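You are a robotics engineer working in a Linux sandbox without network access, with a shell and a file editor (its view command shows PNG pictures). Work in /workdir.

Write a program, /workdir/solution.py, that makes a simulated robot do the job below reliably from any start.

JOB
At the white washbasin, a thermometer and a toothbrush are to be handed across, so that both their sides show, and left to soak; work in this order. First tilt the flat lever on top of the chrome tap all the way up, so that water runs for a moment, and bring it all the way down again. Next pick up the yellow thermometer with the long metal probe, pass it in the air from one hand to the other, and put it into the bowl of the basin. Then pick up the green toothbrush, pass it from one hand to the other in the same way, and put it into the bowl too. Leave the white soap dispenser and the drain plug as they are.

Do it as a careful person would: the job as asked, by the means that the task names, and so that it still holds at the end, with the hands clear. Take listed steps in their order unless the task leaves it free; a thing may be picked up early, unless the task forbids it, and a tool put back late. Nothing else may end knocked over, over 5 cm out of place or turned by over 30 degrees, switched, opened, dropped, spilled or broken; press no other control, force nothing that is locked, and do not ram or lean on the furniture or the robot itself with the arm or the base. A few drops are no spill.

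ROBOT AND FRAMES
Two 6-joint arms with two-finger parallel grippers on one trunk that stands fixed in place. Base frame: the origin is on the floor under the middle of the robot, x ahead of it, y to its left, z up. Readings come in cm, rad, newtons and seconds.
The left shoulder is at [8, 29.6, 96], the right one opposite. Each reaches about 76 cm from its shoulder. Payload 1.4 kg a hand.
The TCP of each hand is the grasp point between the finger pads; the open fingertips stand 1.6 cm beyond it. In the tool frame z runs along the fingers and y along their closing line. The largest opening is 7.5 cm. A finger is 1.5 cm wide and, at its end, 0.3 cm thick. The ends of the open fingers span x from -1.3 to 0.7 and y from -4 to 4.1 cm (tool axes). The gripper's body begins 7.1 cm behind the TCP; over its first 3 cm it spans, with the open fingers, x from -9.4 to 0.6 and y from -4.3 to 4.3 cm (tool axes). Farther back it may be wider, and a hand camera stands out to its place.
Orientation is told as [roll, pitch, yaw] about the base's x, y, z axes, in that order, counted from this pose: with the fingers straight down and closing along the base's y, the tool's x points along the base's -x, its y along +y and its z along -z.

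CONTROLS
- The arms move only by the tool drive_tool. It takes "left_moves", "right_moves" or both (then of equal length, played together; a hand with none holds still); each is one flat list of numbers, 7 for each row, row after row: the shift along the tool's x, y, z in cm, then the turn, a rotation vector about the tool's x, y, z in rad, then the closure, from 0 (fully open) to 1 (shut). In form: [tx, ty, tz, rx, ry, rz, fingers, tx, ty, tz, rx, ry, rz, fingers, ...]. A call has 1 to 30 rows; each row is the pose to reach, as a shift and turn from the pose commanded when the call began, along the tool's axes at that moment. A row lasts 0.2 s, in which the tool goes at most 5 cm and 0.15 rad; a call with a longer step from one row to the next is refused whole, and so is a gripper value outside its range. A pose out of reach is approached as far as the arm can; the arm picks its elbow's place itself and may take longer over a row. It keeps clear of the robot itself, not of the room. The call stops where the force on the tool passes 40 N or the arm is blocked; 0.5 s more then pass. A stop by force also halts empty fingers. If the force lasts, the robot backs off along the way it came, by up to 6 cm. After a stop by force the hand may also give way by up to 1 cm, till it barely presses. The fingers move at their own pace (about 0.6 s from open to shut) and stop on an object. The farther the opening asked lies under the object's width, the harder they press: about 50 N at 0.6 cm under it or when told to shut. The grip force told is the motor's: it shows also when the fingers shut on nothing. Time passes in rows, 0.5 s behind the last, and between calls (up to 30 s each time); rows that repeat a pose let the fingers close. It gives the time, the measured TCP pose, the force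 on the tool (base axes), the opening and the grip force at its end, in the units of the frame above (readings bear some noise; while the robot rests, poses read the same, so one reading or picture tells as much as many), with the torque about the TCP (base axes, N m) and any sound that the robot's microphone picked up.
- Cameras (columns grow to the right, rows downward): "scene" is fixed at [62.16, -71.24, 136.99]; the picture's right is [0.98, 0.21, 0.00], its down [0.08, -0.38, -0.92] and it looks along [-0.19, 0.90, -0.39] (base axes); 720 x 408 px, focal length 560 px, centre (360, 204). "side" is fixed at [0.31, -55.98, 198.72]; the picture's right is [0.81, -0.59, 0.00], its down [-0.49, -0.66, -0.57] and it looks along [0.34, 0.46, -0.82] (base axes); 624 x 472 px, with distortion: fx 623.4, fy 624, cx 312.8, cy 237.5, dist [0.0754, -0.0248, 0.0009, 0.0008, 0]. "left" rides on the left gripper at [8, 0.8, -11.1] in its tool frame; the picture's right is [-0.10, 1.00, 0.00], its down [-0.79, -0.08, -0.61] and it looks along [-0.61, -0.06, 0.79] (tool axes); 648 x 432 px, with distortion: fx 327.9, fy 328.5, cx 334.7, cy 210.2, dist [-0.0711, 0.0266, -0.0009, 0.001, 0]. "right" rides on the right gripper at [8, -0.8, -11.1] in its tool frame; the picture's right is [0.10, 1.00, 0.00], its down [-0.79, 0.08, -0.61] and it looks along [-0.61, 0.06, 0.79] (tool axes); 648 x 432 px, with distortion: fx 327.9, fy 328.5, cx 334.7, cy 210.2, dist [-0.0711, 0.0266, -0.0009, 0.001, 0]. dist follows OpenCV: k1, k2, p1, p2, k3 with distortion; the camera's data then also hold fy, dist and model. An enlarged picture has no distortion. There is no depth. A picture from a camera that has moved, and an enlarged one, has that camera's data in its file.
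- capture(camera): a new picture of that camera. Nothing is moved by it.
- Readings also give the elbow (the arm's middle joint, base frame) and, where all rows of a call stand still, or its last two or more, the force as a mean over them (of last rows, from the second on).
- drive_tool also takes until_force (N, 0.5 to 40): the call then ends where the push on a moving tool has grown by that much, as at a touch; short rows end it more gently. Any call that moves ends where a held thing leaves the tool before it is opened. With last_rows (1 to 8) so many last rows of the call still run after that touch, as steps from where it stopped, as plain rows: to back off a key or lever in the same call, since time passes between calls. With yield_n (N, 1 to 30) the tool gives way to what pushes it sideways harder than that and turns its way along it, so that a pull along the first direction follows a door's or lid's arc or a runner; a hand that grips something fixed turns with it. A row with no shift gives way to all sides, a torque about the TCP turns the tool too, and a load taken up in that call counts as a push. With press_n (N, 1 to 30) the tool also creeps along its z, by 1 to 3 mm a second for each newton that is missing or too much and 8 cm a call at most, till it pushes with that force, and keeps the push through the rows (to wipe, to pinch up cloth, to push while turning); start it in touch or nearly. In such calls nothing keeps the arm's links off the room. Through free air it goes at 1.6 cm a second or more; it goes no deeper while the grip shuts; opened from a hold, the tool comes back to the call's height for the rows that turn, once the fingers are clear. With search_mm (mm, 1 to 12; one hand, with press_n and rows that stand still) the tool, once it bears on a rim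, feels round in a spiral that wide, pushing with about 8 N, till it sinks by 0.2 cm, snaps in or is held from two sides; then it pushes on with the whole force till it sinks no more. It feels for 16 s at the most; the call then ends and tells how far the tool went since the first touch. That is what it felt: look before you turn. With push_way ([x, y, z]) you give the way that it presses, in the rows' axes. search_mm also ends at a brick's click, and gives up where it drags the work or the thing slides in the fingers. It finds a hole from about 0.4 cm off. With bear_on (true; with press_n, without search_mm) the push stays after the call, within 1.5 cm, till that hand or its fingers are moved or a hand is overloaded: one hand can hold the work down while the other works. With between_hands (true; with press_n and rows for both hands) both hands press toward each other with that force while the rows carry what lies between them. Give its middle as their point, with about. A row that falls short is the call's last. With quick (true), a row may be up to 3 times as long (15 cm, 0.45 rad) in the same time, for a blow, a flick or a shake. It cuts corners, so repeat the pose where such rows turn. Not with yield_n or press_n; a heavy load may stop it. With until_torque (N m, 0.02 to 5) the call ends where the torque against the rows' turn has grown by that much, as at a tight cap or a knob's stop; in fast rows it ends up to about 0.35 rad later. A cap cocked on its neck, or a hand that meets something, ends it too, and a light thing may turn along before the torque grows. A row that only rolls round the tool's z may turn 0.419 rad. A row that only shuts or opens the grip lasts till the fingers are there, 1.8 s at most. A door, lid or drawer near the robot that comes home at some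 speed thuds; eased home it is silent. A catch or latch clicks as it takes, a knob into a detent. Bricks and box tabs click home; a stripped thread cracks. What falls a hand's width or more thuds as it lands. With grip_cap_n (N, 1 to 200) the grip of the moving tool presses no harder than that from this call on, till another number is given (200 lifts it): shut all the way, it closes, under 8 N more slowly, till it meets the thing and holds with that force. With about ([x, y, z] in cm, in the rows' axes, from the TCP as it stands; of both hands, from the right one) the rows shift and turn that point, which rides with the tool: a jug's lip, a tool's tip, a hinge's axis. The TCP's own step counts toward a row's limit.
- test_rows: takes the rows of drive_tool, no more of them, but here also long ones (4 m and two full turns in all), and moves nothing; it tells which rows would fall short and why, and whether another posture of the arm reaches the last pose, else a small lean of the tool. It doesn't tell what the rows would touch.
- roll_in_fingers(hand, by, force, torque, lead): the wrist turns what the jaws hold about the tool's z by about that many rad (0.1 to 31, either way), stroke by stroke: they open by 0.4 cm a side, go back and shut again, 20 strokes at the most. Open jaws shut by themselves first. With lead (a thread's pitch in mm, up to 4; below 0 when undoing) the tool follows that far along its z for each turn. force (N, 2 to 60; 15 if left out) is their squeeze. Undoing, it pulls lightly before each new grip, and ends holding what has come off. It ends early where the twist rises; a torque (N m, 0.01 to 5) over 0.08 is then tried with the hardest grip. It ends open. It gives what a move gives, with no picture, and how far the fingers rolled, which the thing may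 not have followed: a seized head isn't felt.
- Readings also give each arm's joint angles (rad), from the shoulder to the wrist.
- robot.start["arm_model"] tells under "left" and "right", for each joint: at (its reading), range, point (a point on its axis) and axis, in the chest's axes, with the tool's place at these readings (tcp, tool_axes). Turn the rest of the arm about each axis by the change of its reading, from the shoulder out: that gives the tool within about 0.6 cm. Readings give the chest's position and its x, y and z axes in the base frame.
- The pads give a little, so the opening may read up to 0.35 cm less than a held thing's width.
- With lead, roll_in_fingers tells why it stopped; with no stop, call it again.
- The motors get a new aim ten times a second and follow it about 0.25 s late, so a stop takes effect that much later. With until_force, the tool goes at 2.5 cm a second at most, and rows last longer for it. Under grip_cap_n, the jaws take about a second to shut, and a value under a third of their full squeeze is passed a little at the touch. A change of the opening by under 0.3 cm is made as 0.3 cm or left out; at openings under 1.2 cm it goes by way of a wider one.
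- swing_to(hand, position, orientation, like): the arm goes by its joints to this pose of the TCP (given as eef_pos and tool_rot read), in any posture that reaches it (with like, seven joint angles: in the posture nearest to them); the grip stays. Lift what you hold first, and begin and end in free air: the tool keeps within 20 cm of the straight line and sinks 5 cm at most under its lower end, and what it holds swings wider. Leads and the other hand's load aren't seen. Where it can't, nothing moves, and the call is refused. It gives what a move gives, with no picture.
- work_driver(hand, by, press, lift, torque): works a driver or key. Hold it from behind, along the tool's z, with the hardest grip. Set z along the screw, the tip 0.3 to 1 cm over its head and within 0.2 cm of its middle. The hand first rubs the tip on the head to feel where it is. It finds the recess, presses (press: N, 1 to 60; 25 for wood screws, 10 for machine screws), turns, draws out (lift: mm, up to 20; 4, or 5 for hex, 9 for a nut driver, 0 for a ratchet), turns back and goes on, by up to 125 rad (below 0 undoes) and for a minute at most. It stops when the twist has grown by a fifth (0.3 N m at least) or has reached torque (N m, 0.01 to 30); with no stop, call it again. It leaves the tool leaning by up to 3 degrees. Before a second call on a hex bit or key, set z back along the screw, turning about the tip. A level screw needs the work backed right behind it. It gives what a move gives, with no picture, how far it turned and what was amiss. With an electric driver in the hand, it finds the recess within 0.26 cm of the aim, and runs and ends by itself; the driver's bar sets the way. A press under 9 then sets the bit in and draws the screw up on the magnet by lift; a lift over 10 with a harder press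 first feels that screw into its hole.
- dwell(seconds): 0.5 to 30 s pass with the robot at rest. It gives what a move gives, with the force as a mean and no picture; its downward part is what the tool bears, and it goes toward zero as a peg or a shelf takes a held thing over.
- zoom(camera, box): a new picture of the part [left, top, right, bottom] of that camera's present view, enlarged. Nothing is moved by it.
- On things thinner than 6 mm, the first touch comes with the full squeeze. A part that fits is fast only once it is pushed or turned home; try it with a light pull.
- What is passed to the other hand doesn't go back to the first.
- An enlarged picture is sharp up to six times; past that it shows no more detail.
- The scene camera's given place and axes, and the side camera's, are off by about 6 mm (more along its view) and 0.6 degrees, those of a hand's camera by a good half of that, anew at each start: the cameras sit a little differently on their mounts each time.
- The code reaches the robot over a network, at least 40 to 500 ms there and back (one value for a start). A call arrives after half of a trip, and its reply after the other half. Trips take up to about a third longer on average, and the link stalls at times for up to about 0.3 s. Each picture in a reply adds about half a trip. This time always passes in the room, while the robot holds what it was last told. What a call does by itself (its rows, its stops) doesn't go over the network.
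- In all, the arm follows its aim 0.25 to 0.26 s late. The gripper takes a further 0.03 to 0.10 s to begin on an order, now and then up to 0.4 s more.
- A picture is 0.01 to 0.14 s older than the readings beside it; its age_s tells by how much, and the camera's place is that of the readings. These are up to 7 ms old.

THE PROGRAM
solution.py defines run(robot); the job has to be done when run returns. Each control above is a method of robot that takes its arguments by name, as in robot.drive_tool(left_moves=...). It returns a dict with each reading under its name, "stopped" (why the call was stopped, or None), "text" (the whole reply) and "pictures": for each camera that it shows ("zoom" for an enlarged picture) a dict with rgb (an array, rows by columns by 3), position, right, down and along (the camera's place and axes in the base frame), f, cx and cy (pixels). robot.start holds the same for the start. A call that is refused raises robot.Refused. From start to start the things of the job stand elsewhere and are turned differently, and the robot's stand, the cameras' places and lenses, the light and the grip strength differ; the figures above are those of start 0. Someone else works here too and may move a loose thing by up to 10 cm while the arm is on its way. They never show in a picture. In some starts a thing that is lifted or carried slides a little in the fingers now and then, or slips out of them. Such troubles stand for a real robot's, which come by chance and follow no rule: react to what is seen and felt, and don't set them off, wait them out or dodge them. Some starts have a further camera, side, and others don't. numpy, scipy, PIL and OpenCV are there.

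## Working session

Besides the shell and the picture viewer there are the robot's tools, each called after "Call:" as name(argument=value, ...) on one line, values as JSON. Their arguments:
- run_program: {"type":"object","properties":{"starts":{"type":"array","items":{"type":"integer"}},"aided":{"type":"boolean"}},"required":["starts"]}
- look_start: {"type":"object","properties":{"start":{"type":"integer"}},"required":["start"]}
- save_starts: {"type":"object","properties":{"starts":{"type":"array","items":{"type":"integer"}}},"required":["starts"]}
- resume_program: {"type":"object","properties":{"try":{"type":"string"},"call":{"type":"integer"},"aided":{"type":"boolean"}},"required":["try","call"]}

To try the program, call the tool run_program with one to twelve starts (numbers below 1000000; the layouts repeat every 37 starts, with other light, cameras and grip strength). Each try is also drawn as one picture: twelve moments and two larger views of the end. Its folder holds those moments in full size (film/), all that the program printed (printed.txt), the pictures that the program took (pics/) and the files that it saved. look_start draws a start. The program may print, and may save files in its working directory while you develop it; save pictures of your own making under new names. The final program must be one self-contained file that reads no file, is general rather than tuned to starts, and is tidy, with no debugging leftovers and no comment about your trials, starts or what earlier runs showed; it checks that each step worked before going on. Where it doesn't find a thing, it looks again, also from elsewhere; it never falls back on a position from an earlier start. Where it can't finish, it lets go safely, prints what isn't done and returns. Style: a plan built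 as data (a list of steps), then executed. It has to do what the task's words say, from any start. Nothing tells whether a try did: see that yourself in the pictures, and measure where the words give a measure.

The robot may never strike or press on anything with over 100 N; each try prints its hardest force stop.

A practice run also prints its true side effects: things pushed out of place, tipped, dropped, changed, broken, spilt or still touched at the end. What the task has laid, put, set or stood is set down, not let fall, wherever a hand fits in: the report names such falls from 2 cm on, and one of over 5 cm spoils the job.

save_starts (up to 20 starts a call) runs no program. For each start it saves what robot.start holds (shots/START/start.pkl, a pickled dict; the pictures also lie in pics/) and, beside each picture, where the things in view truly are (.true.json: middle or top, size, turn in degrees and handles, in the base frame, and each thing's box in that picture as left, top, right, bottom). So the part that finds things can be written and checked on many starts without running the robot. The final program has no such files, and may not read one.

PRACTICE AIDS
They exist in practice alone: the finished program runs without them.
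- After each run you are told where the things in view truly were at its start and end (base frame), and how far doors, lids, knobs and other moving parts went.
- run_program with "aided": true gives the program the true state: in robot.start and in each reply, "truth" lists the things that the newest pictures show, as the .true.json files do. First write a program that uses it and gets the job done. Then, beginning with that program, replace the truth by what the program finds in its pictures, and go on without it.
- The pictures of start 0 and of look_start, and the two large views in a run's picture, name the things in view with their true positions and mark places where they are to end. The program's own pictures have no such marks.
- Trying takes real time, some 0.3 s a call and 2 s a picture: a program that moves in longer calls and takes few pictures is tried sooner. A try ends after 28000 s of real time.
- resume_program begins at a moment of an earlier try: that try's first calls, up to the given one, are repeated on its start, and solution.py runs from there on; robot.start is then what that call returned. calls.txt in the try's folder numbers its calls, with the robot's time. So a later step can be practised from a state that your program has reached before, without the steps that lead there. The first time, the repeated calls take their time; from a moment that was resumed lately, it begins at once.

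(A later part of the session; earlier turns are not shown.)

```bash
cd /workdir && cat src/g_things.py src/h_tap.py
```

```text
# ---------------------------------------------------------------- the things

class Thing:
    """A coloured handle with a thin tail. Its frame lies in the handle's middle, with x towards the tail."""
    ON_DECK = np.array([3, 2, 0.15, 3 * DEG, 1.5 * DEG, 0.5])  # how far a guess may be off, along and about the thing's axes
    IN_BOWL = np.array([3, 2, 0.6, 15 * DEG, 8 * DEG, 0.5])
    IN_HAND = np.array([1.5, 0.15, 0.4, 12 * DEG, 10 * DEG, 3 * DEG])
    OFFERED = np.array([1.0, 0.8, 0.7, 8 * DEG, 6 * DEG, 6 * DEG])

    def __init__(self, name, colours, half, rounding, tail, spared):
        self.name, self.colours = name, colours  # each colour: lowest hue, highest hue, least saturation
        self.half, self.rounding, self.tail = np.array(half), rounding, tail  # the handle's half sizes; the tail's length and radius
        self.spared = np.array([spared])  # a ball round the part that mustn't be pressed: the button, the bristles
        self.pose, self.tail_votes = None, 0.0  # while it lies
        self.holder, self.grip = None, None  # while it is held: by which hand, and its pose in that hand's tool frame
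        self.taker = None  # the hand that it has been passed to

    def balls(self, frame):
        length, width, height = self.half
        sides = [rod([height - length, y, 0], [length - height, y, 0], height, 9) for y in np.array([-1, 1]) * max(width - height, 0)]
        return carry_balls(frame, np.concatenate([*sides, rod([length, 0, 0], [length + self.tail[0], 0, 0], self.tail[1], 9)]))

    def resting(self, middle, way):
        """The pose in which the thing comes to lie with its handle's middle over this place and its tail along this way."""
        way, pitches = unit(way * [1, 1, 0]), np.linspace(-0.6, 0.6, 61)
        balls = self.balls(np.eye(4))
        axes = np.outer(np.cos(pitches), way) + np.outer(np.sin(pitches), Z)
        points = middle * [1, 1, 0] + balls[:, :1] * axes[:, None] + balls[:, 1:2] * np.cross(Z, way)
        heights = (surface_height(points) + balls[:, 3] - points[..., 2]).max(1)
        best = np.argmin(heights + np.sin(pitches))
        return pose([*middle[:2], heights[best]], axes_from(np.cross(axes[best], np.cross(Z, way)), axes[best]))

    def outlines(self, view):
        """The outlines of the patches that have the handle's colour, the largest first."""
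        if self.name not in view.patches:
            hue, saturation, value = view.tints
            found = []
            for low, high, least in self.colours:
                tinted = (hue > low) & (hue < high) & (value > 0.12)
                core = ndimage.binary_opening(tinted & (saturation > least), np.ones((3, 3)))
                mask = (ndimage.binary_dilation(core, iterations=3) & tinted & (saturation > 0.66 * least)).astype(np.uint8)
                found += cv2.findContours(mask, cv2.RETR_EXTERNAL, cv2.CHAIN_APPROX_NONE)[0]
            found = sorted(found, key=cv2.contourArea, reverse=True)[:30]
            view.patches[self.name] = [outline[:, 0].astype(float) for outline in found if cv2.contourArea(outline) > 40]
        return view.patches[self.name]

    def grazing(self, frame, view, pixels):
        """By how much the rays through these pixels pass outside the handle (below 0: through it)."""
        camera = inv(frame) @ view.camera
        rays, eye = view.rays(pixels) @ camera[:3, :3].T, camera[:3, 3]
        nearest = -(rays[:, 1:] @ eye[1:]) / np.maximum((rays[:, 1:] ** 2).sum(1), 1e-3)
        points = eye + rays[:, None] * (np.maximum(nearest, 3)[:, None] + np.linspace(-2.5, 2.5, 41))[..., None]
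        return box_distance(points, self.rounding - self.half, self.half - self.rounding).min(1) - self.rounding

    def sight(self, view, frame, within):
        """The patches about the handle at this pose: the view, their free outer pixels and their hull. None if too few."""
        gaps = [np.percentile(self.grazing(frame, view, outline[::3]), [35, 90]) for outline in self.outlines(view)]
        close = [outline for outline, gap in zip(self.outlines(view), gaps) if gap[0] < within and gap[1] < 3.5 * within]
        if not close:
            return None
        pixels = np.concatenate(close)
        hull = cv2.convexHull(pixels.astype(np.float32))
        pixels = pixels[view.shows(pixels) & (depth_inside(hull, pixels) < 2)]
        return (view, pixels[::1 + len(pixels) // 160], hull) if len(pixels) >= 30 else None

    def fit(self, guess, slack, views):
        """The pose near a guess that these views show, and how well they bear it out (up to 1). None if they don't."""
        def gaps(change):
            return np.concatenate([self.grazing(guess @ twist(change[:6]), view, pixels) for view, pixels, _ in sights]) - change[6]

        def misses(change):
            gap = gaps(change) / scale
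            soft = np.where(gap < 0, -np.sqrt(np.log1p(gap ** 2)), np.sqrt(4 * np.log1p(gap ** 2 / 4)))
            return np.r_[soft * np.sqrt(30 * len(sights) / len(soft)), change / slack]

        change, slack = np.zeros(7), np.r_[slack, 0.04]  # a twist, and by how much the outline seems swollen
        for within, scale in ((1.2, 0.6), (0.5, 0.2), (0.3, 0.08)):
            sights = list(filter(None, (self.sight(view, guess @ twist(change[:6]), within) for view in views)))
            if not sights:
                return None
            change = least_squares(misses, change, lambda at: slopes(lambda by: misses(at + by), 7)[1], x_scale=slack, max_nfev=12).x
        frame, covered = guess @ twist(change[:6]), []
        for view, _, hull in sights:
            spine = view.pixels(carry(frame, np.outer(np.linspace(-0.92, 0.92, 24), X) * self.half[0]))
            covered += list(depth_inside(hull, spine[view.shows(spine)]) > -2)
        explained = np.mean(np.abs(gaps(change)) < 0.17)
        if explained < 0.7 or sum(covered) < max(6, 0.65 * len(covered)) or np.abs(change / slack).max() > 5:
            return None
        return frame, explained * np.mean(covered) * (0.7 + 0.3 * min(1, sum(covered) / 24))

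    def tail_vote(self, view, frame):
        """How much more plainly edges run on from the handle's +x end than from its -x end."""
        signs = []
        for way in (1, -1):
            steps = np.outer(way * (self.half[0] + np.linspace(0.8, self.tail[0] - 0.5, 30)), X)
            run = complex(*np.diff(view.pixels(carry(frame, steps[[0, 3]])), axis=0)[0])
            along = blur((view.edges * -np.conj(run / abs(run)) ** 2).real.astype(np.float32), 0.7)
            pixels = np.array([view.pixels(carry(frame, steps + np.outer(y + lean * np.linspace(0, 1, 30), Y)))
                               for y in np.linspace(-1, 1, 9) * (self.tail[1] + 0.15) for lean in (-0.3, 0, 0.3)])
            shown = view.shows(pixels).all(0)
            signs.append(sample(along, pixels)[:, shown].mean(1).max() if shown.sum() > 6 else np.nan)
        return np.subtract(*np.nan_to_num(signs, nan=0.35)) * (0.5 if np.isnan(signs).any() else 1)

    def fit_lying(self, middle, way, view):
        guess = self.resting(middle, way)
        return self.fit(guess, self.ON_DECK if guess[2, 3] > DECK else self.IN_BOWL, [view])

    def search(self, view):
        """Fits to the patches of the handle's colour. A patch may be a part only, so it is tried as either end of the handle."""
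        patches = [(outline[::2], on_basin(view, outline[::2], self.half[2])) for outline in self.outlines(view)]
        for points in [points for outline, points in patches if len(points) > 0.7 * len(outline)][:5]:
            middle = points.mean(0)
            way = np.linalg.svd((points - middle) * [1, 1, 0], full_matrices=False)[2][0]
            along = (points - middle) @ way
            for shift in {round(along.min() + self.half[0]), round(along.max() - self.half[0])}:
                for sign in (1,) if middle[2] > DECK else (1, -1):
                    yield self.fit_lying(middle + shift * way, sign * way, view)

    def spot(self, view):
        """Learn from a view where the thing lies. Tells whether the view shows it."""
        known = self.pose
        fit = None if known is None else self.fit_lying(known[:3, 3], known[:3, 0], view)
        if fit is None or fit[1] < 0.7:
            fit = max(filter(None, [fit, *self.search(view)]), key=lambda each: each[1], default=None)
        if fit is None or fit[1] < 0.6:
            return False
        frame = fit[0]
        if known is not None and frame[:3, 0] @ known[:3, 0] < 0:
            frame = frame @ TURNED
        if known is None or apart(frame, known)[0] > 1.5:
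            self.tail_votes = 0.0 if known is None else min(self.tail_votes, 0.25)
        self.tail_votes += self.tail_vote(view, frame)
        self.pose, self.tail_votes = frame @ TURNED if self.tail_votes < 0 else frame, abs(self.tail_votes)
        return True


TURNED = pose(axes=rot(np.pi * Z))


def depth_inside(hull, pixels):
    return np.array([cv2.pointPolygonTest(hull, (float(x), float(y)), True) for x, y in pixels])


def on_basin(view, pixels, lift):
    """Where those of the rays through these pixels that meet the basin come within the lift of its surface."""
    tracks = np.stack([view.on_level(pixels, height + lift) for height in np.linspace(DECK, DECK - BOWL_DEPTH, 60)], 1)
    points = tracks[np.arange(len(tracks)), np.argmax(tracks[..., 2] - lift < surface_height(tracks) + 0.1, axis=1)]
    return points[((tracks[:, 0, :2] > RIM_LOW - 1) & (tracks[:, 0, :2] < RIM_HIGH + 1)).all(1)]


def the_things():
    things = [Thing("thermometer", [(44, 72, 0.3), (34, 72, 0.42)], (4.28, 1.3, 0.68), 0.58, (10.2, 0.2), (-2.9, 0, 0, 1.5)),
              Thing("toothbrush", [(85, 155, 0.25)], (6.24, 0.52, 0.58), 0.46, (5.6, 0.5), (10.5, 0, 0, 1.2))]
    return {thing.name: thing for thing in things}


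# ---------------------------------------------------------------- looking round

def leaning(place, pitch, turn=0.0, roll=0.0):
    """A tool pose. Unturned, the camera is on the near side and the fingers are pitched from straight down to the wall."""
    return pose(place, rot(-roll * DEG * Y) @ rot(turn * DEG * Z) @ axes_from([np.sin(pitch * DEG), 0, -np.cos(pitch * DEG)], -X))


LOOKOUTS = {  # a hand waits at its first one
    "right": [leaning([-33, 0, 106], 38), leaning([-30, 7, 102], 15, -10), leaning([-31, -7, 100], 12, -10), leaning([-38, 6, 106], 40, -20)],
    "left": [leaning([-9, 35, 96], 18, -90, 5), leaning([-4, 22, 98], 30, -90, 10), leaning([-20, 20, 97], 12, -90),
             leaning([-30, 24, 98], 20, -90)]}


def survey(hand):
    """Look, and note where the things lie. Gives those that were seen."""
    view = hand.look()
    lying = [thing for thing in hand.cell.things.values() if thing.holder is None]
    return [thing for thing in lying if hand.bearings.found and thing.spot(view)]


def stand_by(hand):
    """Take an empty hand out of the way."""
    goal = LOOKOUTS[hand.name][0]
    return apart(hand.tool(), goal)[0] < 3 or any(hand.travel(each, FULL_OPENING) for each in (goal, shifted(goal, [-4, 0, -2])))


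def find_basin(cell):
    hand = cell.right
    hand.slide(shifted(hand.tool(), 8 * Z), step=3)
    for lookout in [LOOKOUTS["right"][i] for i in (0, 3, 1, 0)]:
        if hand.travel(lookout):
            survey(hand)
        if cell.bearings.found:
            return
    raise Stuck("the basin wasn't found")


def look_for(cell, thing):
    """Look from one place after another till the thing is seen."""
    for lookouts in zip(LOOKOUTS["right"], LOOKOUTS["left"]):
        for hand, lookout in zip((cell.right, cell.left), lookouts):
            if hand.travel(lookout, FULL_OPENING) and thing in survey(hand):
                return
            stand_by(hand)
    raise Stuck(f"the {thing.name} wasn't found")


# ---------------------------------------------------------------- the tap

FORK_OPENING = 2.4
FORK_AXES = axes_from([np.cos(15 * DEG), 0, -np.sin(15 * DEG)], -Y)


def fork_pose(angle, way=0):
    """Where the fingers, one over the lever's end and one under it, hold it at this angle when pushing up (1) or down (-1)."""
    return pose(LEVER_PIVOT + rot(angle * Y) @ (LEVER_TIP - LEVER_PIVOT + 0.7 * X + 0.7 * way * Z), FORK_AXES)


def lever_angle(hand, way):
    """The lever's angle, as the finger that pushes it tells."""
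    tool = hand.tool()
    pad = carry(tool, np.outer(np.linspace(-4, FINGER_TIP, 29), Z) - way * np.sign(tool[2, 1]) * hand.width / 2 * Y) - LEVER_PIVOT
    radii = np.hypot(pad[:, 0], pad[:, 2])
    angles = np.arctan2(pad[:, 2], -pad[:, 0]) - np.arcsin((LEVER_TIP[2] - LEVER_PIVOT[2] - 0.3 * way) / radii)
    on_lever = radii <= max(np.linalg.norm(LEVER_TIP - LEVER_PIVOT), radii.min())
    return way * (way * angles[on_lever]).max()


def fork_lever(cell):
    """Put the right hand's fingers round the lever's end."""
    hand = cell.right
    for _ in range(3):
        if hand.travel(backed(fork_pose(0), 7), FORK_OPENING):
            hand.look()
            hand.settle(backed(fork_pose(0), 3.5))
            if hand.slide(fork_pose(0)) and apart(hand.tool(), fork_pose(0))[0] < 0.9:
                return
            hand.slide(backed(fork_pose(0), 7), push=NO_PUSH)
    raise Stuck("the fingers didn't get round the lever")


def swing_lever(cell, direction):
    """Push the lever up or down, harder each time, till it stands at its stop and gives no more."""
    hand, way = cell.right, {"up": 1, "down": -1}[direction]
    end = LEVER_TRAVEL if way > 0 else 0.0
    angle = lever_angle(hand, way)
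    for force in (3, 4.5, 5.5, 6, 6.5, 6.5, 6.5):
        aim = angle + np.clip(end - angle, -(9 - force) * 4.5 * DEG, (9 - force) * 4.5 * DEG)
        ran = hand.slide(fork_pose(aim, way), step=0.6, push=way * force * rot(aim * Y) @ Z)
        before, angle = angle, lever_angle(hand, way)
        if way * (angle - end) > 9 * DEG:
            break
        if way * ((angle if ran else before) - end) > -3 * DEG and (abs(angle - before) < 1.3 * DEG or not ran):
            hand.slide(fork_pose(end, way), push=NO_PUSH)
            return
    raise Stuck(f"the lever didn't go all the way {direction}")


def let_run(cell, seconds):
    cell.call("dwell", seconds=seconds)


def leave_lever(cell):
    hand = cell.right
    if not hand.slide(backed(fork_pose(0, -1), 8), push=NO_PUSH):
        raise Stuck("the hand didn't come clear of the lever")
```

```bash
cd /workdir && cat src/i_pick.py src/j_pass.py src/k_run.py; cat devtail.py
```

```text
# ---------------------------------------------------------------- picking up

def grasp(offset, depth, lean, sign=1, roll=0, turn=0):
    """A tool pose in a thing's frame: from above, with the camera towards its +x or -x end and leaning that way.

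    The handle's axis passes between the fingers at this offset from its middle, and at this depth beyond the TCP.
    """
    axes = rot(turn * DEG * Z) @ rot(roll * DEG * X) @ axes_from(-Z, sign * X) @ rot(-lean * DEG * Y)
    return pose(offset * X - depth * axes[:, 2], axes)


def landed(tool, balls):
    """The tool's pose, raised or lowered till these balls (in its frame) just touch the basin."""
    balls = carry_balls(tool, balls)
    return shifted(tool, np.max(surface_height(balls[:, :3]) + balls[:, 3] - balls[:, 2]) * Z)


def crowding(hand, tool, opening, others):
    """A cost for how close the gripper is to the room, the basin and other things, with its fingertips down."""
    balls = gripper_balls(opening, hand.side)
    upper, balls = balls[:, 2] < -2, carry_balls(tool, balls)
    gaps = [(room_distance(balls[:, :3]) - balls[:, 3]).min(), (basin_distance(balls[upper, :3]) - balls[upper, 3]).min(), ball_gap(balls, others)]
    return lack(gaps, [1.2, 1.2, 1.0]) + 10 * (min(gaps[:2]) < 0.1)


def arm_cost(hand, tools, others):
    """A cost for the arm's postures at these tool poses, one after the other; inf if it can't take one of them."""
    cost, q = 0.0, None
    for tool in tools:
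        q = hand.solve(tool, q)
        gaps = [0] if q is None else hand.cell.room(hand.links(q), others)
        if min(gaps) < 0.5:
            return np.inf
        cost += (hand.awkwardness(q) + lack(gaps, 3.0)) / len(tools)
    return cost


def cheapest(options, further_cost, most=150):
    """Of options (cost, ...), the one whose cost and further cost are least together. None if none will do."""
    best, least = None, 10.0
    for option in sorted(options, key=lambda each: each[0])[:most]:
        if option[0] >= least:
            break
        total = option[0] + further_cost(*option[1:])
        if total < least:
            best, least = option[1:], total
    return best


def plan_pick(cell, thing, hand):
    """The grasp (in the thing's frame) and the opening with which this hand best picks the thing up, or None."""
    others = np.concatenate([cell.other(hand).balls(), *(each.balls(each.pose) for each in cell.things.values()
                                                         if each is not thing and each.pose is not None)])
    close = others[np.linalg.norm(others[:, :3] - thing.pose[:3, 3], axis=1) < 28]
    close, options = close if len(close) else others, []
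    shares = (-0.45, 0.45) if thing.taker is None else (-0.4, 0.1, 0.45)
    for share, lean, sign, roll, turn, play in itertools.product(shares, (10, 25, 35, 42), (1, -1), range(-24, 25, 6), (-9, 0, 9), (2.2, 1.6, 1.2)):
        opening = round(2 * thing.half[1] + play, 1)
        tool = landed(thing.pose @ grasp(share * thing.half[0], 1.1, lean, sign, roll, turn), gripper_balls(opening, hand.side))
        cost = (roll / 14) ** 2 + (turn / 9) ** 2 / play + ((lean - 27) / 30) ** 2 + 0.5 * (2.2 - play) ** 2 + 0.15 * (share * sign < 0)
        options.append((cost + 3 * crowding(hand, tool, opening, close), tool, opening))
    best = cheapest(options, lambda tool, _: arm_cost(hand, [tool, backed(tool, 6)], others), 400)
    return None if best is None else (inv(thing.pose) @ best[0], best[1])


def close_in(hand, thing, grip, opening):
    """Bring the open fingers close over the thing, while watching it. Tells whether it still lies as planned."""
    planned = thing.pose
    if not hand.travel(backed(planned @ grip, 6), opening, margin=1.5):
        return False
    for distance in (3.0, None):
        if thing not in survey(hand):
            thing.pose = None
            return False
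        shift, turn = apart(thing.pose, planned)
        if shift > 1.5 or turn > 10 * DEG:
            return False
        if distance is not None and not hand.settle(backed(thing.pose @ grip, distance), within=0.15):
            return False
    return True


def lift(hand):
    """Raise the held thing off the basin, the way that has most room."""
    others, balls = hand.cell.obstacles(hand), hand.balls()

    def cost(by):
        return sum(lack(hand.cell.room(balls + [*share * by, 0], others), 2.5) for share in (0.3, 0.6, 1)) + 0.02 * np.linalg.norm(by)

    ways = np.array(list(itertools.product((-2, -1, 0), (-2, -1, 0, 1, 2), (3.5,))))
    hand.slide(shifted(hand.tool(), min(ways, key=cost)), step=0.7, push=NO_PUSH)


def take_up(hand, thing, grip):
    """Go down round the thing, shut the fingers and lift. Tells whether they hold it."""
    tool = landed(thing.pose @ grip, gripper_balls(round(hand.width, 1), hand.side))
    hand.slide(backed(tool, -0.5), step=0.6)
    if hand.tool()[2, 3] < tool[2, 3] + 0.7:
        hand.set_opening(0, push=-2 * Z)
        if hand.width > EMPTY:
            hand.hold(thing, thing.pose)
            lift(hand)
            return True
        hand.set_opening(2 * thing.half[1] + 1.6, push=NO_PUSH)
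    hand.slide(backed(tool, 6), push=NO_PUSH)
    return False


def check_grip(hand):
    """See how the thing now sits in the fingers. Tells whether the picture showed that."""
    thing, view = hand.load, hand.look()
    fits = filter(None, (thing.fit(hand.tool() @ thing.grip @ pose(slid * X), Thing.IN_HAND, [view]) for slid in (0, -2, 2)))
    fit = next((each for each in fits if each[1] > 0.6), None)
    if fit is not None:
        thing.grip = inv(hand.tool()) @ fit[0]
    return fit is not None


def pick_up(cell, name):
    thing = cell.things[name]
    for _ in range(8):
        if thing.pose is None:
            look_for(cell, thing)
        for hand in (cell.left, cell.right) if thing.taker is None else (thing.taker, cell.other(thing.taker)):
            stand_by(cell.other(hand))
            plan = plan_pick(cell, thing, hand)
            if plan is not None:
                break
        else:
            raise Stuck(f"no hand can get at the {name}")
        if close_in(hand, thing, *plan) and take_up(hand, thing, plan[0]):
            check_grip(hand)
            return
    raise Stuck(f"the {name} couldn't be picked up")


# ---------------------------------------------------------------- passing across

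OPPOSITE = pose(axes=rot(np.pi * X))


def seat(thing):
    """A frame of the held thing, in the tool's: along the handle towards the camera, and with its z towards the hand."""
    along = thing.grip[:3, 0] * np.sign(thing.grip[0, 0])
    return pose(thing.grip[:3, 3], axes_from(np.cross(Y, along), along))


def second_grasp(thing, lean):
    """Where the other hand takes the held thing, from the opposite side: its tool's pose in the holder's tool frame."""
    def cost(tool):
        return lack(finger_gap(np.eye(4), tool), 2.2) + 0.05 * (np.linalg.norm(tool[:3, 3] - thing.grip[:3, 3]) / thing.half[0]) ** 2

    offsets = np.linspace(-1, 1, 21) * (thing.half[0] - 1.7)
    return min((seat(thing) @ OPPOSITE @ grasp(offset, 0.3, lean) for offset in offsets), key=cost)


def plan_pass(cell, thing):
    """The giver's tool pose over the bowl and the taker's lean, or None. Both cameras are on the robot's side."""
    giver, taker = thing.holder, cell.other(thing.holder)
    lying = np.concatenate([[[0, 0, 0, 0]], *(each.balls(each.pose) for each in cell.things.values() if each.pose is not None)])
    grasps, options = {lean: second_grasp(thing, lean) for lean in (18, 28)}, []
    for x, y, z, heading, roll in itertools.product((-21, -24), (2, 6), (92, 95), (120, 135, 150, 165), (-20, 0, 20)):
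        axes = rot(heading * DEG * Z) @ rot(roll * DEG * X) @ axes_from(-giver.side * Y, X)
        tool = pose([x, y, z], axes) @ inv(seat(thing))
        held = np.r_[gripper_balls(3.0, giver.side), thing.balls(thing.grip)]
        for lean, second in grasps.items():
            both = carry_balls(tool, np.r_[held, carry_balls(second, gripper_balls(FULL_OPENING, taker.side))])
            cost = 3 * lack(cell.room(both, lying), 3.5) + 0.05 * (z - 92) + 0.02 * np.hypot(x + 21, y - 2) + (roll / 60) ** 2
            options.append((cost + 0.1 * (lean < 20), tool, lean))

    def arms(tool, lean):
        return arm_cost(giver, [tool], lying) + arm_cost(taker, [backed(tool @ grasps[lean], by) for by in (-2.5, 0, 8)], lying)

    return cheapest(options, arms)


def reach_across(giver, taker, lean):
    """Bring the taker's open fingers round the held thing. Gives the thing's pose as the taker sees it, or None."""
    thing, views = giver.load, []
    frame = giver.tool() @ thing.grip
    for distance in (7.0, 3.5, 0.0):
        goal = backed(frame @ inv(thing.grip) @ second_grasp(thing, lean), distance)
        if not (taker.settle(goal, within=0.25, step=1.0) if views else taker.travel(goal, FULL_OPENING - 1.5)):
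            return None
        views.append(taker.look(at_basin=not views))
        fit = thing.fit(giver.tool() @ thing.grip, Thing.OFFERED, views)
        frame = frame if fit is None else fit[0]
    return frame


def pass_across(cell, name):
    thing = cell.things[name]
    giver, taker = thing.holder, cell.other(thing.holder)
    if thing.taker is giver:
        return
    for _ in range(4):
        plan = plan_pass(cell, thing)
        if plan is None or not giver.travel(plan[0], step=2.0):
            stand_by(taker)
            continue
        check_grip(giver)
        frame = reach_across(giver, taker, plan[1])
        if frame is not None:
            taker.set_opening(0)
            if abs(taker.width - giver.width) < 0.5 and taker.width > EMPTY:
                taker.hold(giver.release(), frame)
                thing.taker = taker
                giver.set_opening(giver.width + 2.5)
                giver.slide(backed(giver.tool(), 7), step=1.0, push=NO_PUSH)
                taker.set_opening(0, push=NO_PUSH)
                return
            taker.set_opening(FULL_OPENING - 1.5)
        taker.slide(backed(taker.tool(), 6), push=NO_PUSH)
    raise Stuck(f"the {name} couldn't be passed across")


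# ---------------------------------------------------------------- laying in the bowl

def lowered(hand, rest):
    """The tool's pose when the held thing is as near to this resting pose as the fingers let it come, and its fall from there."""
    thing = hand.load
    sign = np.sign(thing.grip[0, 0])
    tool = pose(rest[:3, 3], axes_from(rest[:3, 2], sign * rest[:3, 0])) @ inv(seat(thing))
    down = landed(tool, np.r_[gripper_balls(round(hand.width + 1.2, 1), hand.side), thing.balls(thing.grip), carry_balls(thing.grip, thing.spared)])
    return down, down[2, 3] - tool[2, 3]


def plan_lay(cell, hand):
    """Where in the bowl the held thing is best laid, or None."""
    thing, others, options = hand.load, cell.obstacles(hand), []
    for x, y, heading in itertools.product(np.arange(-28, -11, 1.5), np.arange(-12, 15, 2), np.arange(0, 360, 15)):
        way = rot(heading * DEG * Z) @ X
        rest = thing.resting(np.array([x, y, 0]) - thing.tail[0] / 2 * way, way)
        balls = thing.balls(rest)
        gaps = (room_distance(balls[:, :3]) - balls[:, 3]).min(), ball_gap(balls, others)
        height = balls[:, 2].max() - (DECK - BOWL_DEPTH)
        if min(gaps) > 0.8 and height < 4.5:
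            tool, fall = lowered(hand, rest)
            cost = 2 * lack(gaps, 2.5) + (height / 4) ** 2 + 0.3 * fall + (np.hypot(*[x, y] - BOWL_MIDDLE) / 12) ** 2 + (rest[2, 3] - surface_height(rest[:3, 3]) - thing.half[2]) / 2
            options.append((cost + 3 * crowding(hand, tool, round(hand.width + 1.5, 1), others), rest, tool))
    best = cheapest(options, lambda _, tool: arm_cost(hand, [tool, shifted(tool, 5 * Z)], others), 300)
    return None if best is None else best[0]


def in_bowl(thing):
    return thing.pose is not None and thing.balls(thing.pose)[:, 2].max() < DECK - 2


def lay_in_bowl(cell, name):
    thing = cell.things[name]
    hand = thing.holder
    stand_by(cell.other(hand))
    for _ in range(3):
        check_grip(hand)
        rest = plan_lay(cell, hand)
        if rest is None or not hand.travel(shifted(lowered(hand, rest)[0], 4 * Z), step=2.0):
            continue
        check_grip(hand)
        tool = lowered(hand, rest)[0]
        hand.settle(shifted(tool, 2 * Z), within=0.3)
        hand.slide(tool, step=0.4)
        if hand.tool()[2, 3] > tool[2, 3] + 1.0:
            hand.slide(shifted(tool, 5 * Z), push=NO_PUSH)
            continue
        hand.release().pose = rest
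        hand.set_opening(hand.width + 1.5)
        hand.slide(shifted(backed(hand.tool(), 5), 2 * Z), step=1.0, push=NO_PUSH)
        if thing not in survey(hand):
            thing.pose = None
            look_for(cell, thing)
        if in_bowl(thing):
            return
        raise Slipped(name)
    raise Stuck(f"the {name} couldn't be laid in the bowl")


# ---------------------------------------------------------------- the job

def stand_back(cell):
    if not all([stand_by(cell.left), stand_by(cell.right)]):
        raise Stuck("the hands didn't come clear")


def look_over(cell):
    """Let the left hand find its bearings, and both hands see the things."""
    for hand in (cell.right, cell.left):
        if hand.travel(LOOKOUTS[hand.name][0], FULL_OPENING):
            survey(hand)
    if cell.left.travel(LOOKOUTS["left"][1]):
        survey(cell.left)


PLAN = [
    (find_basin,),
    (fork_lever,),
    (swing_lever, "up"),
    (let_run, 1.0),
    (swing_lever, "down"),
    (leave_lever,),
    (look_over,),
    (pick_up, "thermometer"),
    (pass_across, "thermometer"),
    (lay_in_bowl, "thermometer"),
    (pick_up, "toothbrush"),
    (pass_across, "toothbrush"),
    (lay_in_bowl, "toothbrush"),
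    (stand_back,),
]


def run(robot):
    cell, index, slips = Cell(robot), 0, 0
    while index < len(PLAN):
        step, *arguments = PLAN[index]
        try:
            step(cell, *arguments)
            index += 1
        except Slipped as slip:
            slips += 1
            if slips > 5:
                return
            index = PLAN.index((pick_up, *slip.args))
        except (Stuck, robot.Refused) as trouble:
            print("Not done:", trouble)
            return


# ======== development only
import pickle, time, traceback
np.set_printoptions(precision=2, suppress=True, linewidth=200)
LOG = []; TRUTH = {}; VIEWS = []; OUT = open('dbg.txt', 'w'); NAMES = {'thermometer': 'bath thermometer', 'toothbrush': 'toothbrush'}
def dbg(*a): print(*a, file=OUT, flush=True)
def wrap(owner, name):
    def deco(f):
        old = owner[name] if isinstance(owner, dict) else getattr(owner, name)
        new = lambda *a, **k: f(old, *a, **k)
        new.__name__ = name
        if isinstance(owner, dict): owner[name] = new
        else: setattr(owner, name, new)
    return deco
G = globals()
@wrap(Cell, 'call')
def _(old, self, control, **arguments):
    reply = old(self, control, **arguments); G['CELL'] = self
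    for t in reply.get('truth') or []: TRUTH[t['name']] = t
    self.now = reply.get('time', getattr(self, 'now', 0)); self.calls = getattr(self, 'calls', 0) + 1
    LOG.append((control, arguments, {k: v for k, v in reply.items() if k != 'pictures'}, self.bearings.state.copy(), None))
    extra = [l[:200] for l in reply['text'].split('\n') if l and not l.startswith(('left_', 'right_', 'chest', 'time:', 'truth')) and 'joints allow' not in l and 'stops so far' not in l]
    if extra and control not in ('capture', 'zoom'): dbg('   !', self.calls, reply.get('stopped'), extra)
    return reply
@wrap(G, 'match_landmarks')
def _(old, view, *a):
    r = old(view, *a); view.pairs, view.merit = r[2:]; return r
@wrap(Hand, 'look')
def _(old, self, *a, **k):
    before = self.tool(); v = old(self, *a, **k); d = untwist(inv(before) @ self.tool())
    dbg('  look', self.cell.calls, self.name, ''.join(str(LANDMARKS.index(m)) for m, _, _ in getattr(v, 'pairs', [])), round(getattr(v, 'merit', 0)), 'at', self.tool()[:3, 3], 'step', d[:3], (d[3:] / DEG).round(1))
    VIEWS.append(dict(call=self.cell.calls, hand=self.name, camera=v.camera, tool=self.tool(), width=self.width, mount=self.errors()[3], truth=dict(TRUTH), basin=self.errors()[0],
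                      things={n: (t.pose, t.holder and t.holder.tool() @ t.grip) for n, t in self.cell.things.items()}))
    return v
def off(thing, frame):
    t = TRUTH.get(NAMES[thing.name])
    if not t or 'basin tap collar' not in TRUTH or 'washbasin' not in TRUTH: return ''
    B = inv(pose([*TRUTH['basin tap collar']['centre'][:2], 0], rot(TRUTH['washbasin']['yaw'] * DEG * Z)))
    mid = carry(frame, thing.tail[0] / 2 * X); a = B[:3, :3] @ rot(t['yaw'] * DEG * Z) @ X
    return f"err {mid - carry(B, t['centre'])} yaw {np.degrees(np.arctan2(np.cross(a, frame[:3, 0])[2], a @ frame[:3, 0])):.0f} tilt {t['tilt']}"
def tell(f): return f"{f[:3, 3].round(1)} x{f[:3, 0]} z{f[:3, 2]}"
@wrap(Thing, 'spot')
def _(old, self, view):
    r = old(self, view)
    if r: dbg('    spot', self.name, self.pose[:3, 3].round(1), round(np.arctan2(self.pose[1, 0], self.pose[0, 0]) / DEG), f'v{self.tail_votes:.1f}', off(self, self.pose))
    return r
@wrap(Thing, 'fit')
def _(old, self, guess, slack, views):
    r = old(self, guess, slack, views)
    if slack is Thing.IN_HAND or slack is Thing.OFFERED:
        d = None if r is None else untwist(inv(guess) @ r[0])
        dbg('    fit', 'hand' if slack is Thing.IN_HAND else 'offer', None if r is None else f'{r[1]:.2f} {d[:3]} {(d[3:] / DEG).round()} {off(self, r[0])}')
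        VIEWS[-1]['fit'] = (self.name, guess, r and r[0])
    return r
@wrap(Hand, 'travel')
def _(old, self, goal, *a, **k):
    r = old(self, goal, *a, **k)
    if not r: dbg('  travel FAILED', self.name, tell(goal), self.solve(goal) is not None)
    return r
@wrap(Hand, 'set_opening')
def _(old, self, opening, **k):
    before = self.tool(); r = old(self, opening, **k); dbg('  grip', self.cell.calls, self.name, round(opening, 1), '->', self.width, self.squeeze, 'at', self.tool()[:3, 3], 'moved', self.tool()[:3, 3] - before[:3, 3], 'F', bforce(self)); return r
@wrap(G, 'lever_angle')
def _(old, hand, way):
    r = old(hand, way); dbg('  lever', round(r / DEG, 1), bforce(hand)); return r
for _n in ('plan_pick', 'plan_pass', 'plan_lay'):
    @wrap(G, _n)
    def _(old, cell, *a, _n=_n):
        t0 = time.process_time(); r = old(cell, *a)
        dbg('  ' + _n, f'{time.process_time() - t0:.1f}s', None if r is None else tell(r) if _n == 'plan_lay' else (tell(r[0]), r[1])); return r
for _n in ('close_in', 'take_up'):
    @wrap(G, _n)
    def _(old, hand, *a, _n=_n):
        r = old(hand, *a); dbg('  ' + _n, hand.name, r); return r
def _logged(step):
    def f(cell, *a):
        dbg('STEP', step.__name__, *a, 'call', getattr(cell, 'calls', 0), 't', getattr(cell, 'now', 0))
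        try: return step(cell, *a)
        except Exception as e: dbg('  RAISED', repr(e), '' if isinstance(e, (Stuck, Slipped)) else traceback.format_exc()); raise
    return f
_steps = {s[0]: _logged(s[0]) for s in PLAN}
PLAN[:] = [(_steps[s[0]], *s[1:]) for s in PLAN]; pick_up = _steps[pick_up]
def save(): pickle.dump((LOG, VIEWS), open('dev.pkl', 'wb'))
def bforce(h): return (h.force @ h.errors()[0][:3, :3]).round(1)
@wrap(G, 'run')
def _(old, robot):
    try: old(robot)
    finally: save(); dbg('END', CELL.calls, CELL.now)
```

```bash
cd /workdir && cat src/d_view.py src/e_locate.py; ls runs
```

```text
# ---------------------------------------------------------------- pictures

class View:
    """A hand camera's picture without its distortion. Its `camera` is the pose that points are given against."""

    def __init__(self, picture):
        self.focal = np.array([picture["f"], picture.get("fy", picture["f"])])
        self.centre = np.array([picture["cx"], picture["cy"]])
        matrix = np.r_[np.c_[np.diag(self.focal), self.centre], [Z]]
        self.rgb = cv2.undistort(np.ascontiguousarray(picture["rgb"], np.uint8), matrix, np.array(picture.get("dist", np.zeros(5))))
        self.light = np.log(self.rgb.mean(2, dtype=np.float32) + 8)
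        self.camera = pose(picture["position"], axes_from(picture["along"], picture["right"]))
        self.hidden, self.patches = np.zeros(self.light.shape, bool), {}

    def tints(self):
        """Hue, saturation and value, with the picture's pale parts taken as white."""
        colours = blur(self.rgb.astype(np.float32), 1.0)
        plain = colours[~self.hidden]
        plain = plain[np.ptp(plain, axis=1) < 0.2 * plain.max(1)]
        colours /= np.median(plain, axis=0) if len(plain) > 1000 else colours.mean() + 1
        return cv2.split(cv2.cvtColor(colours, cv2.COLOR_RGB2HSV))

    def edges(self):
        """For each pixel, how plainly it lies on an edge, times the cosine and sine of twice that edge's angle."""
        sharp = blur(self.light, 1.0) - blur(self.light, 4.0)
        slope = (cv2.Sobel(sharp, cv2.CV_32F, 1, 0) + 1j * cv2.Sobel(sharp, cv2.CV_32F, 0, 1)) / 8
        floor = max(0.006, 2 * np.median(np.abs(slope[~self.hidden])))
        return np.where(self.hidden, 0, slope ** 2 / (np.abs(slope) ** 2 + floor ** 2))

    def pixels(self, points, camera=None):
        local = carry(inv(self.camera if camera is None else camera), points)
        return self.centre + self.focal * local[..., :2] / np.maximum(local[..., 2:], 0.5)

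    def rays(self, pixels):
        """Unit vectors in the camera's own axes."""
        flat = (np.asarray(pixels, float) - self.centre) / self.focal
        rays = np.concatenate([flat, np.ones_like(flat[..., :1])], -1)
        return rays / np.linalg.norm(rays, axis=-1, keepdims=True)

    def on_level(self, pixels, height):
        rays = self.rays(pixels) @ self.camera[:3, :3].T
        return self.camera[:3, 3] + rays * (height - self.camera[2, 3]) / np.minimum(rays[..., 2:], -0.02)

    def shows(self, pixels, border=3):
        size = np.array(self.light.shape[::-1])
        inside = ((pixels >= border) & (pixels < size - border)).all(-1)
        return inside & (sample(self.hidden, pixels, 0) == 0)

    def hide_hulls(self, hulls, camera, margin):
        mask = np.zeros(self.light.shape, np.uint8)
        for points in hulls:
            cv2.fillConvexPoly(mask, cv2.convexHull(np.clip(self.pixels(points, camera), -4000, 4000).round().astype(np.int32)), 1)
        self.hidden |= cv2.dilate(mask, cv2.getStructuringElement(cv2.MORPH_ELLIPSE, (2 * margin + 1,) * 2)) > 0


def sample(image, pixels, order=1):
    pixels = np.asarray(pixels, float)
    return ndimage.map_coordinates(image, [pixels[..., 1], pixels[..., 0]], order=order, mode="nearest")


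def blur(image, sigma):
    return cv2.GaussianBlur(image, (0, 0), sigma)


def dark_lines(view):
    """Thin, straight, dark lines on a plain ground: the pixels along each, in their order."""
    smooth = blur(view.light, 1.6)
    xx, yy, xy = (cv2.Sobel(smooth, cv2.CV_32F, *order) / 4 for order in ((2, 0), (0, 2), (1, 1)))
    curve = (xx + yy) / 2 + np.hypot((xx - yy) / 2, xy)
    rows, columns = np.nonzero((curve > 0.006) & ~view.hidden)
    points = np.c_[columns, rows].astype(float)
    angle = np.arctan2(2 * xy[rows, columns], (xx - yy)[rows, columns]) / 2
    normals = np.c_[np.cos(angle), np.sin(angle)]
    before, middle, after = (sample(curve, points + k * normals) for k in (-1, 0, 1))
    sides = np.array([sample(smooth, points + k * normals) for k in (-9, -6, 6, 9)])
    depth = sides.min(0) - smooth[rows, columns]
    keep = (middle >= before) & (middle > after) & (depth > 0.04) & (np.ptp(sides, axis=0) < np.maximum(0.16, depth))
    points += normals * ((before - after) / (2 * (before - 2 * middle + after) - 1e-9))[:, None]
    points, normals, lines = points[keep], normals[keep], []

    def members(point, normal, width):
        """Indices of the points that lie in unbroken runs along a line."""
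        on = np.flatnonzero((np.abs((points - point) @ normal) < width) & (np.abs(normals @ normal) > 0.95))
        along = points[on] @ [normal[1], -normal[0]]
        runs = np.r_[0, np.cumsum(np.diff(np.sort(along)) > 6)][:len(on)]
        return on[np.argsort(along)][np.bincount(runs)[runs] >= 9]

    while len(points) > 25 and len(lines) < 14:
        on = max((members(points[i], normals[i], 2.0) for i in range(0, len(points), 1 + len(points) // 100)), key=len)
        if len(on) < 15:
            break
        used = on
        for width in (4.0, 3.0, 2.0, 1.5):
            if len(on) >= 15:
                *way, x, y = cv2.fitLine(points[on].astype(np.float32), cv2.DIST_HUBER, 0, 0.01, 0.01).ravel()
                on = members([x, y], np.array([-way[1], way[0]]), width)
        if len(on) >= 25:
            lines.append([x, y] + np.outer((points[on] - [x, y]) @ way, way))
        points, normals = (np.delete(each, np.r_[used, on], axis=0) for each in (points, normals))
    return lines


def match_outline(field, pixels, ways):
    """For each shift of an outline (pixels from its middle, and its direction at each), how well edges follow it."""
    half = int(np.abs(pixels).max()) + 2
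    kernel = np.zeros((2 * half + 1,) * 2, complex)
    turn = (ways[:, 1] - 1j * ways[:, 0]) ** 2
    low = np.floor(pixels).astype(int)
    for corner in itertools.product((0, 1), repeat=2):
        weight = np.prod(1 - np.abs(pixels - low - corner), axis=1)
        np.add.at(kernel, tuple((low + corner + half).T[::-1]), weight * turn)
    kernel /= np.abs(turn).sum()
    return sum(cv2.filter2D(part(field).astype(np.float32), -1, part(kernel).astype(np.float32), borderType=cv2.BORDER_CONSTANT)
               for part in (np.real, np.imag))


def peaks(score, count, least):
    """The highest peaks of a map: (pixel, height) for each."""
    rows, columns = np.nonzero(((score == cv2.dilate(score, np.ones((9, 9)))) & (score > least))[1:-1, 1:-1])
    found = []
    for row, column in sorted(zip(rows + 1, columns + 1), key=lambda at: -score[at])[:count]:
        lines = score[row, column - 1:column + 2], score[row - 1:row + 2, column]
        offset = [(a - c) / (2 * (a - 2 * b + c) - 1e-9) for a, b, c in lines]
        found.append((np.add([column, row], offset), score[row, column]))
    return found


def fingertips(view, expected, inner):
    """The pixels of both fingertips, sought near where they are expected; None unless both stand clear."""
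    smooth, tips = blur(view.light, 0.8), []
    for tip, within in zip(expected, inner):
        left, top = np.round(tip).astype(int) - 26
        patch = smooth[max(top, 0):top + 70, max(left, 0):left + 53]
        if patch.shape != (70, 53):
            return None
        dark, pale = np.median(sample(smooth, within)), np.median(patch[:8])
        labels = ndimage.label(patch < np.log((np.exp(dark) + np.exp(pale)) / 2))[0]
        rows, columns = np.nonzero(labels == np.bincount(labels[-1], minlength=2)[1:].argmax() + 1)
        if pale - dark < 0.35 or len(rows) < 100 or rows.min() < 4:
            return None
        apex = rows < rows.min() + 4
        if np.ptp(columns[apex]) > 14 or (rows < rows.min() + 20).sum() > 400:
            return None
        tips.append([left + columns[apex].mean(), top + rows.min()])
    return np.array(tips)


# ---------------------------------------------------------------- a camera's pose from the basin's landmarks

class Rings:
    """A round landmark: circles (radius, height) on one axis. The first hides those below it."""

    def __init__(self, place, axis, circles, least, sureness):
        self.frame, self.circles, self.least, self.sureness = pose(place, axes_from(axis, Y)), circles, least, sureness
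        self.place = self.frame[:3, 3]

    def outline(self, view, camera):
        eye, angles = carry(inv(self.frame), camera[:3, 3]), np.linspace(0, 2 * np.pi, 73)
        pixels, ways = [], []
        for radius, height in self.circles:
            ring = np.c_[radius * np.cos(angles), radius * np.sin(angles), np.full(73, height)]
            crossing = ring + (eye - ring) * -height / (eye[2] - height)
            shown = (height >= 0) | (np.linalg.norm(crossing[1:], axis=1) > self.circles[0][0])
            curve = view.pixels(carry(self.frame, ring), camera)
            steps = np.diff(curve, axis=0)
            pixels.append((curve[1:] - steps / 2)[shown])
            ways.append((steps / (np.linalg.norm(steps, axis=1, keepdims=True) + 1e-9) ** 0.5)[shown])
        return np.concatenate(pixels) - view.pixels(self.place, camera), np.concatenate(ways)

    def find(self, view, camera, scales):
        """Where this landmark may be in the picture."""
        local = carry(inv(camera), self.place)
        if local[2] < max(8, 0.5 * np.linalg.norm(local)):
            return []
        pixels, ways = self.outline(view, camera)
        return peaks(np.max([match_outline(view.edges, scale * pixels, ways) for scale in scales], axis=0), 4, self.least)

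    def merit(self, view, camera, seen):
        return 4 + 25 * (seen[1] - self.least)

    def miss(self, view, camera, seen):
        return view.pixels(self.place, camera) - seen[0]

    def noise(self, view, camera, seen):
        return np.full(2, np.hypot(0.7, view.focal[0] * self.sureness / np.linalg.norm(self.place - camera[:3, 3])))


class Seam:
    """A straight dark line on the wall."""

    def __init__(self, start, end, sureness):
        self.ends, self.sureness = np.array([start, end], float), sureness

    def find(self, view, camera, scales):
        """An upright joint doesn't show at a grazing angle."""
        towards = unit((self.ends[0] - camera[:3, 3]) * [1, 1, 0])
        return [] if self.ends[0, 1] == self.ends[1, 1] and towards[0] < 0.38 else view.lines

    def merit(self, view, camera, seen):
        """Pixels of the line that lie along this seam speak for it, those beyond its ends against it."""
        start, end = carry(inv(camera), self.ends)
        rays = view.rays(seen)
        across = np.cross(rays, unit(np.cross(start, end)))
        shares = across @ start / (across @ (start - end))
        within = (np.abs(shares - 0.5) < 0.53) & (np.sum(rays * (start + np.outer(shares, end - start)), axis=1) > 0)
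        return 3.5 * np.log(max(within.sum(), 1) / 12) - 0.08 * np.sum(~within)

    def miss(self, view, camera, seen):
        return view.focal[0] * view.rays(seen[[0, -1]]) @ unit(np.cross(*carry(inv(camera), self.ends)))

    def noise(self, view, camera, seen):
        way = unit(self.ends[1] - self.ends[0])
        distance = np.linalg.norm(np.cross(self.ends[0] - camera[:3, 3], way))
        slant = np.linalg.norm(np.cross(view.rays(seen[[0, -1]]) @ camera[:3, :3].T, way), axis=1)
        return np.hypot(0.8, view.focal[0] * self.sureness * slant / distance)


LANDMARKS = [
    Rings(PLUG, Z, [(PLUG_RADIUS, 0), (1.9, 0.7), (2.9, -1.95)], 0.36, 0.1),
    Rings([-6.28, -0.04, 82.27], [-0.8, 0, 0.6], [(1.5, 0)], 0.62, 0.08),
    Seam([WALL, -90, 91.11], [WALL, 90, 91.11], 0.05),
    Seam([WALL - 0.3, -29, 86.29], [WALL - 0.3, 29, 86.29], 0.18),
    Seam([WALL, -30.83, 60], [WALL, -30.83, 123], 0.08),
    Seam([WALL, 28.91, 60], [WALL, 28.91, 123], 0.06),
    Seam([WALL, -90, 120.48], [WALL, 90, 120.48], 0.15),
    Seam([WALL, -31, 124.95], [WALL, 31, 124.95], 0.35),
]


def slopes(function, count, step=1e-4):
    """A function's value at zero and its derivatives there."""
    value = function(np.zeros(count))
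    return value, np.transpose([(function(step * e) - value) / step for e in np.eye(count)])


def pair_misses(view, camera, pairs):
    return np.concatenate([mark.miss(view, camera, seen) / noise for mark, seen, noise in pairs])


def pair_up(view, guess, spread, sightings):
    """The likeliest pairing of landmarks and sightings, for a guess of the camera's pose and its covariance.

    Gives the camera's twist from the guess, that twist's covariance, the pairs and how much speaks for them.
    """
    stiffness = np.linalg.inv(spread)

    def misses(six, pairs):
        return pair_misses(view, guess @ twist(six), pairs)

    def settle(six, pairs):
        for _ in range(5):
            miss, slope = slopes(lambda nudge: misses(six + nudge, pairs), 6)
            information = stiffness + slope.T @ slope
            step = np.linalg.solve(information, slope.T @ miss + stiffness @ six)
            six = six - step
            if step @ information @ step < 1:
                break
        covariance = np.linalg.inv(information)
        cost = np.sum(misses(six, pairs) ** 2) + six @ stiffness @ six + np.linalg.slogdet(information @ spread)[1]
        merit = sum(mark.merit(view, guess @ twist(six), seen) + 3 - np.log(noise).sum() for mark, seen, noise in pairs)
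        return six, covariance, pairs, merit - cost / 2

    beam = [(np.zeros(6), spread, [], 0.0)]
    for mark, options in zip(LANDMARKS, sightings):
        for six, covariance, pairs, _ in list(beam):
            camera, nudged = guess @ twist(six), [guess @ twist(six + 1e-4 * e) for e in np.eye(6)]
            for seen in options:
                miss, noise = mark.miss(view, camera, seen), mark.noise(view, camera, seen)
                if np.abs(miss).max() < 260 and not any(seen is other for _, other, _ in pairs):
                    slope = np.transpose([mark.miss(view, near, seen) - miss for near in nudged]) / 1e-4
                    if miss @ np.linalg.solve(slope @ covariance @ slope.T + np.diag(noise ** 2), miss) < 20:
                        beam.append(settle(six, pairs + [(mark, seen, noise)]))
        beam = sorted(beam, key=lambda entry: -entry[3])[:6]
    return beam[0]


def match_landmarks(view, guess, spread):
    view.lines, camera = dark_lines(view), guess
    for scales in ((0.8, 0.89, 1, 1.12, 1.25), (0.96, 1, 1.04)):
        best = pair_up(view, guess, spread, [mark.find(view, camera, scales) for mark in LANDMARKS])
        camera = guess @ twist(best[0])
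    return best
003_start0
004_start0
005_start1
005_start12
005_start18
005_start23
005_start30
005_start5
006_start1
006_start12
007_start12
007_start5
008_start1
008_start8
009_start4
009_start7
010_start16
010_start24
010_start6
```

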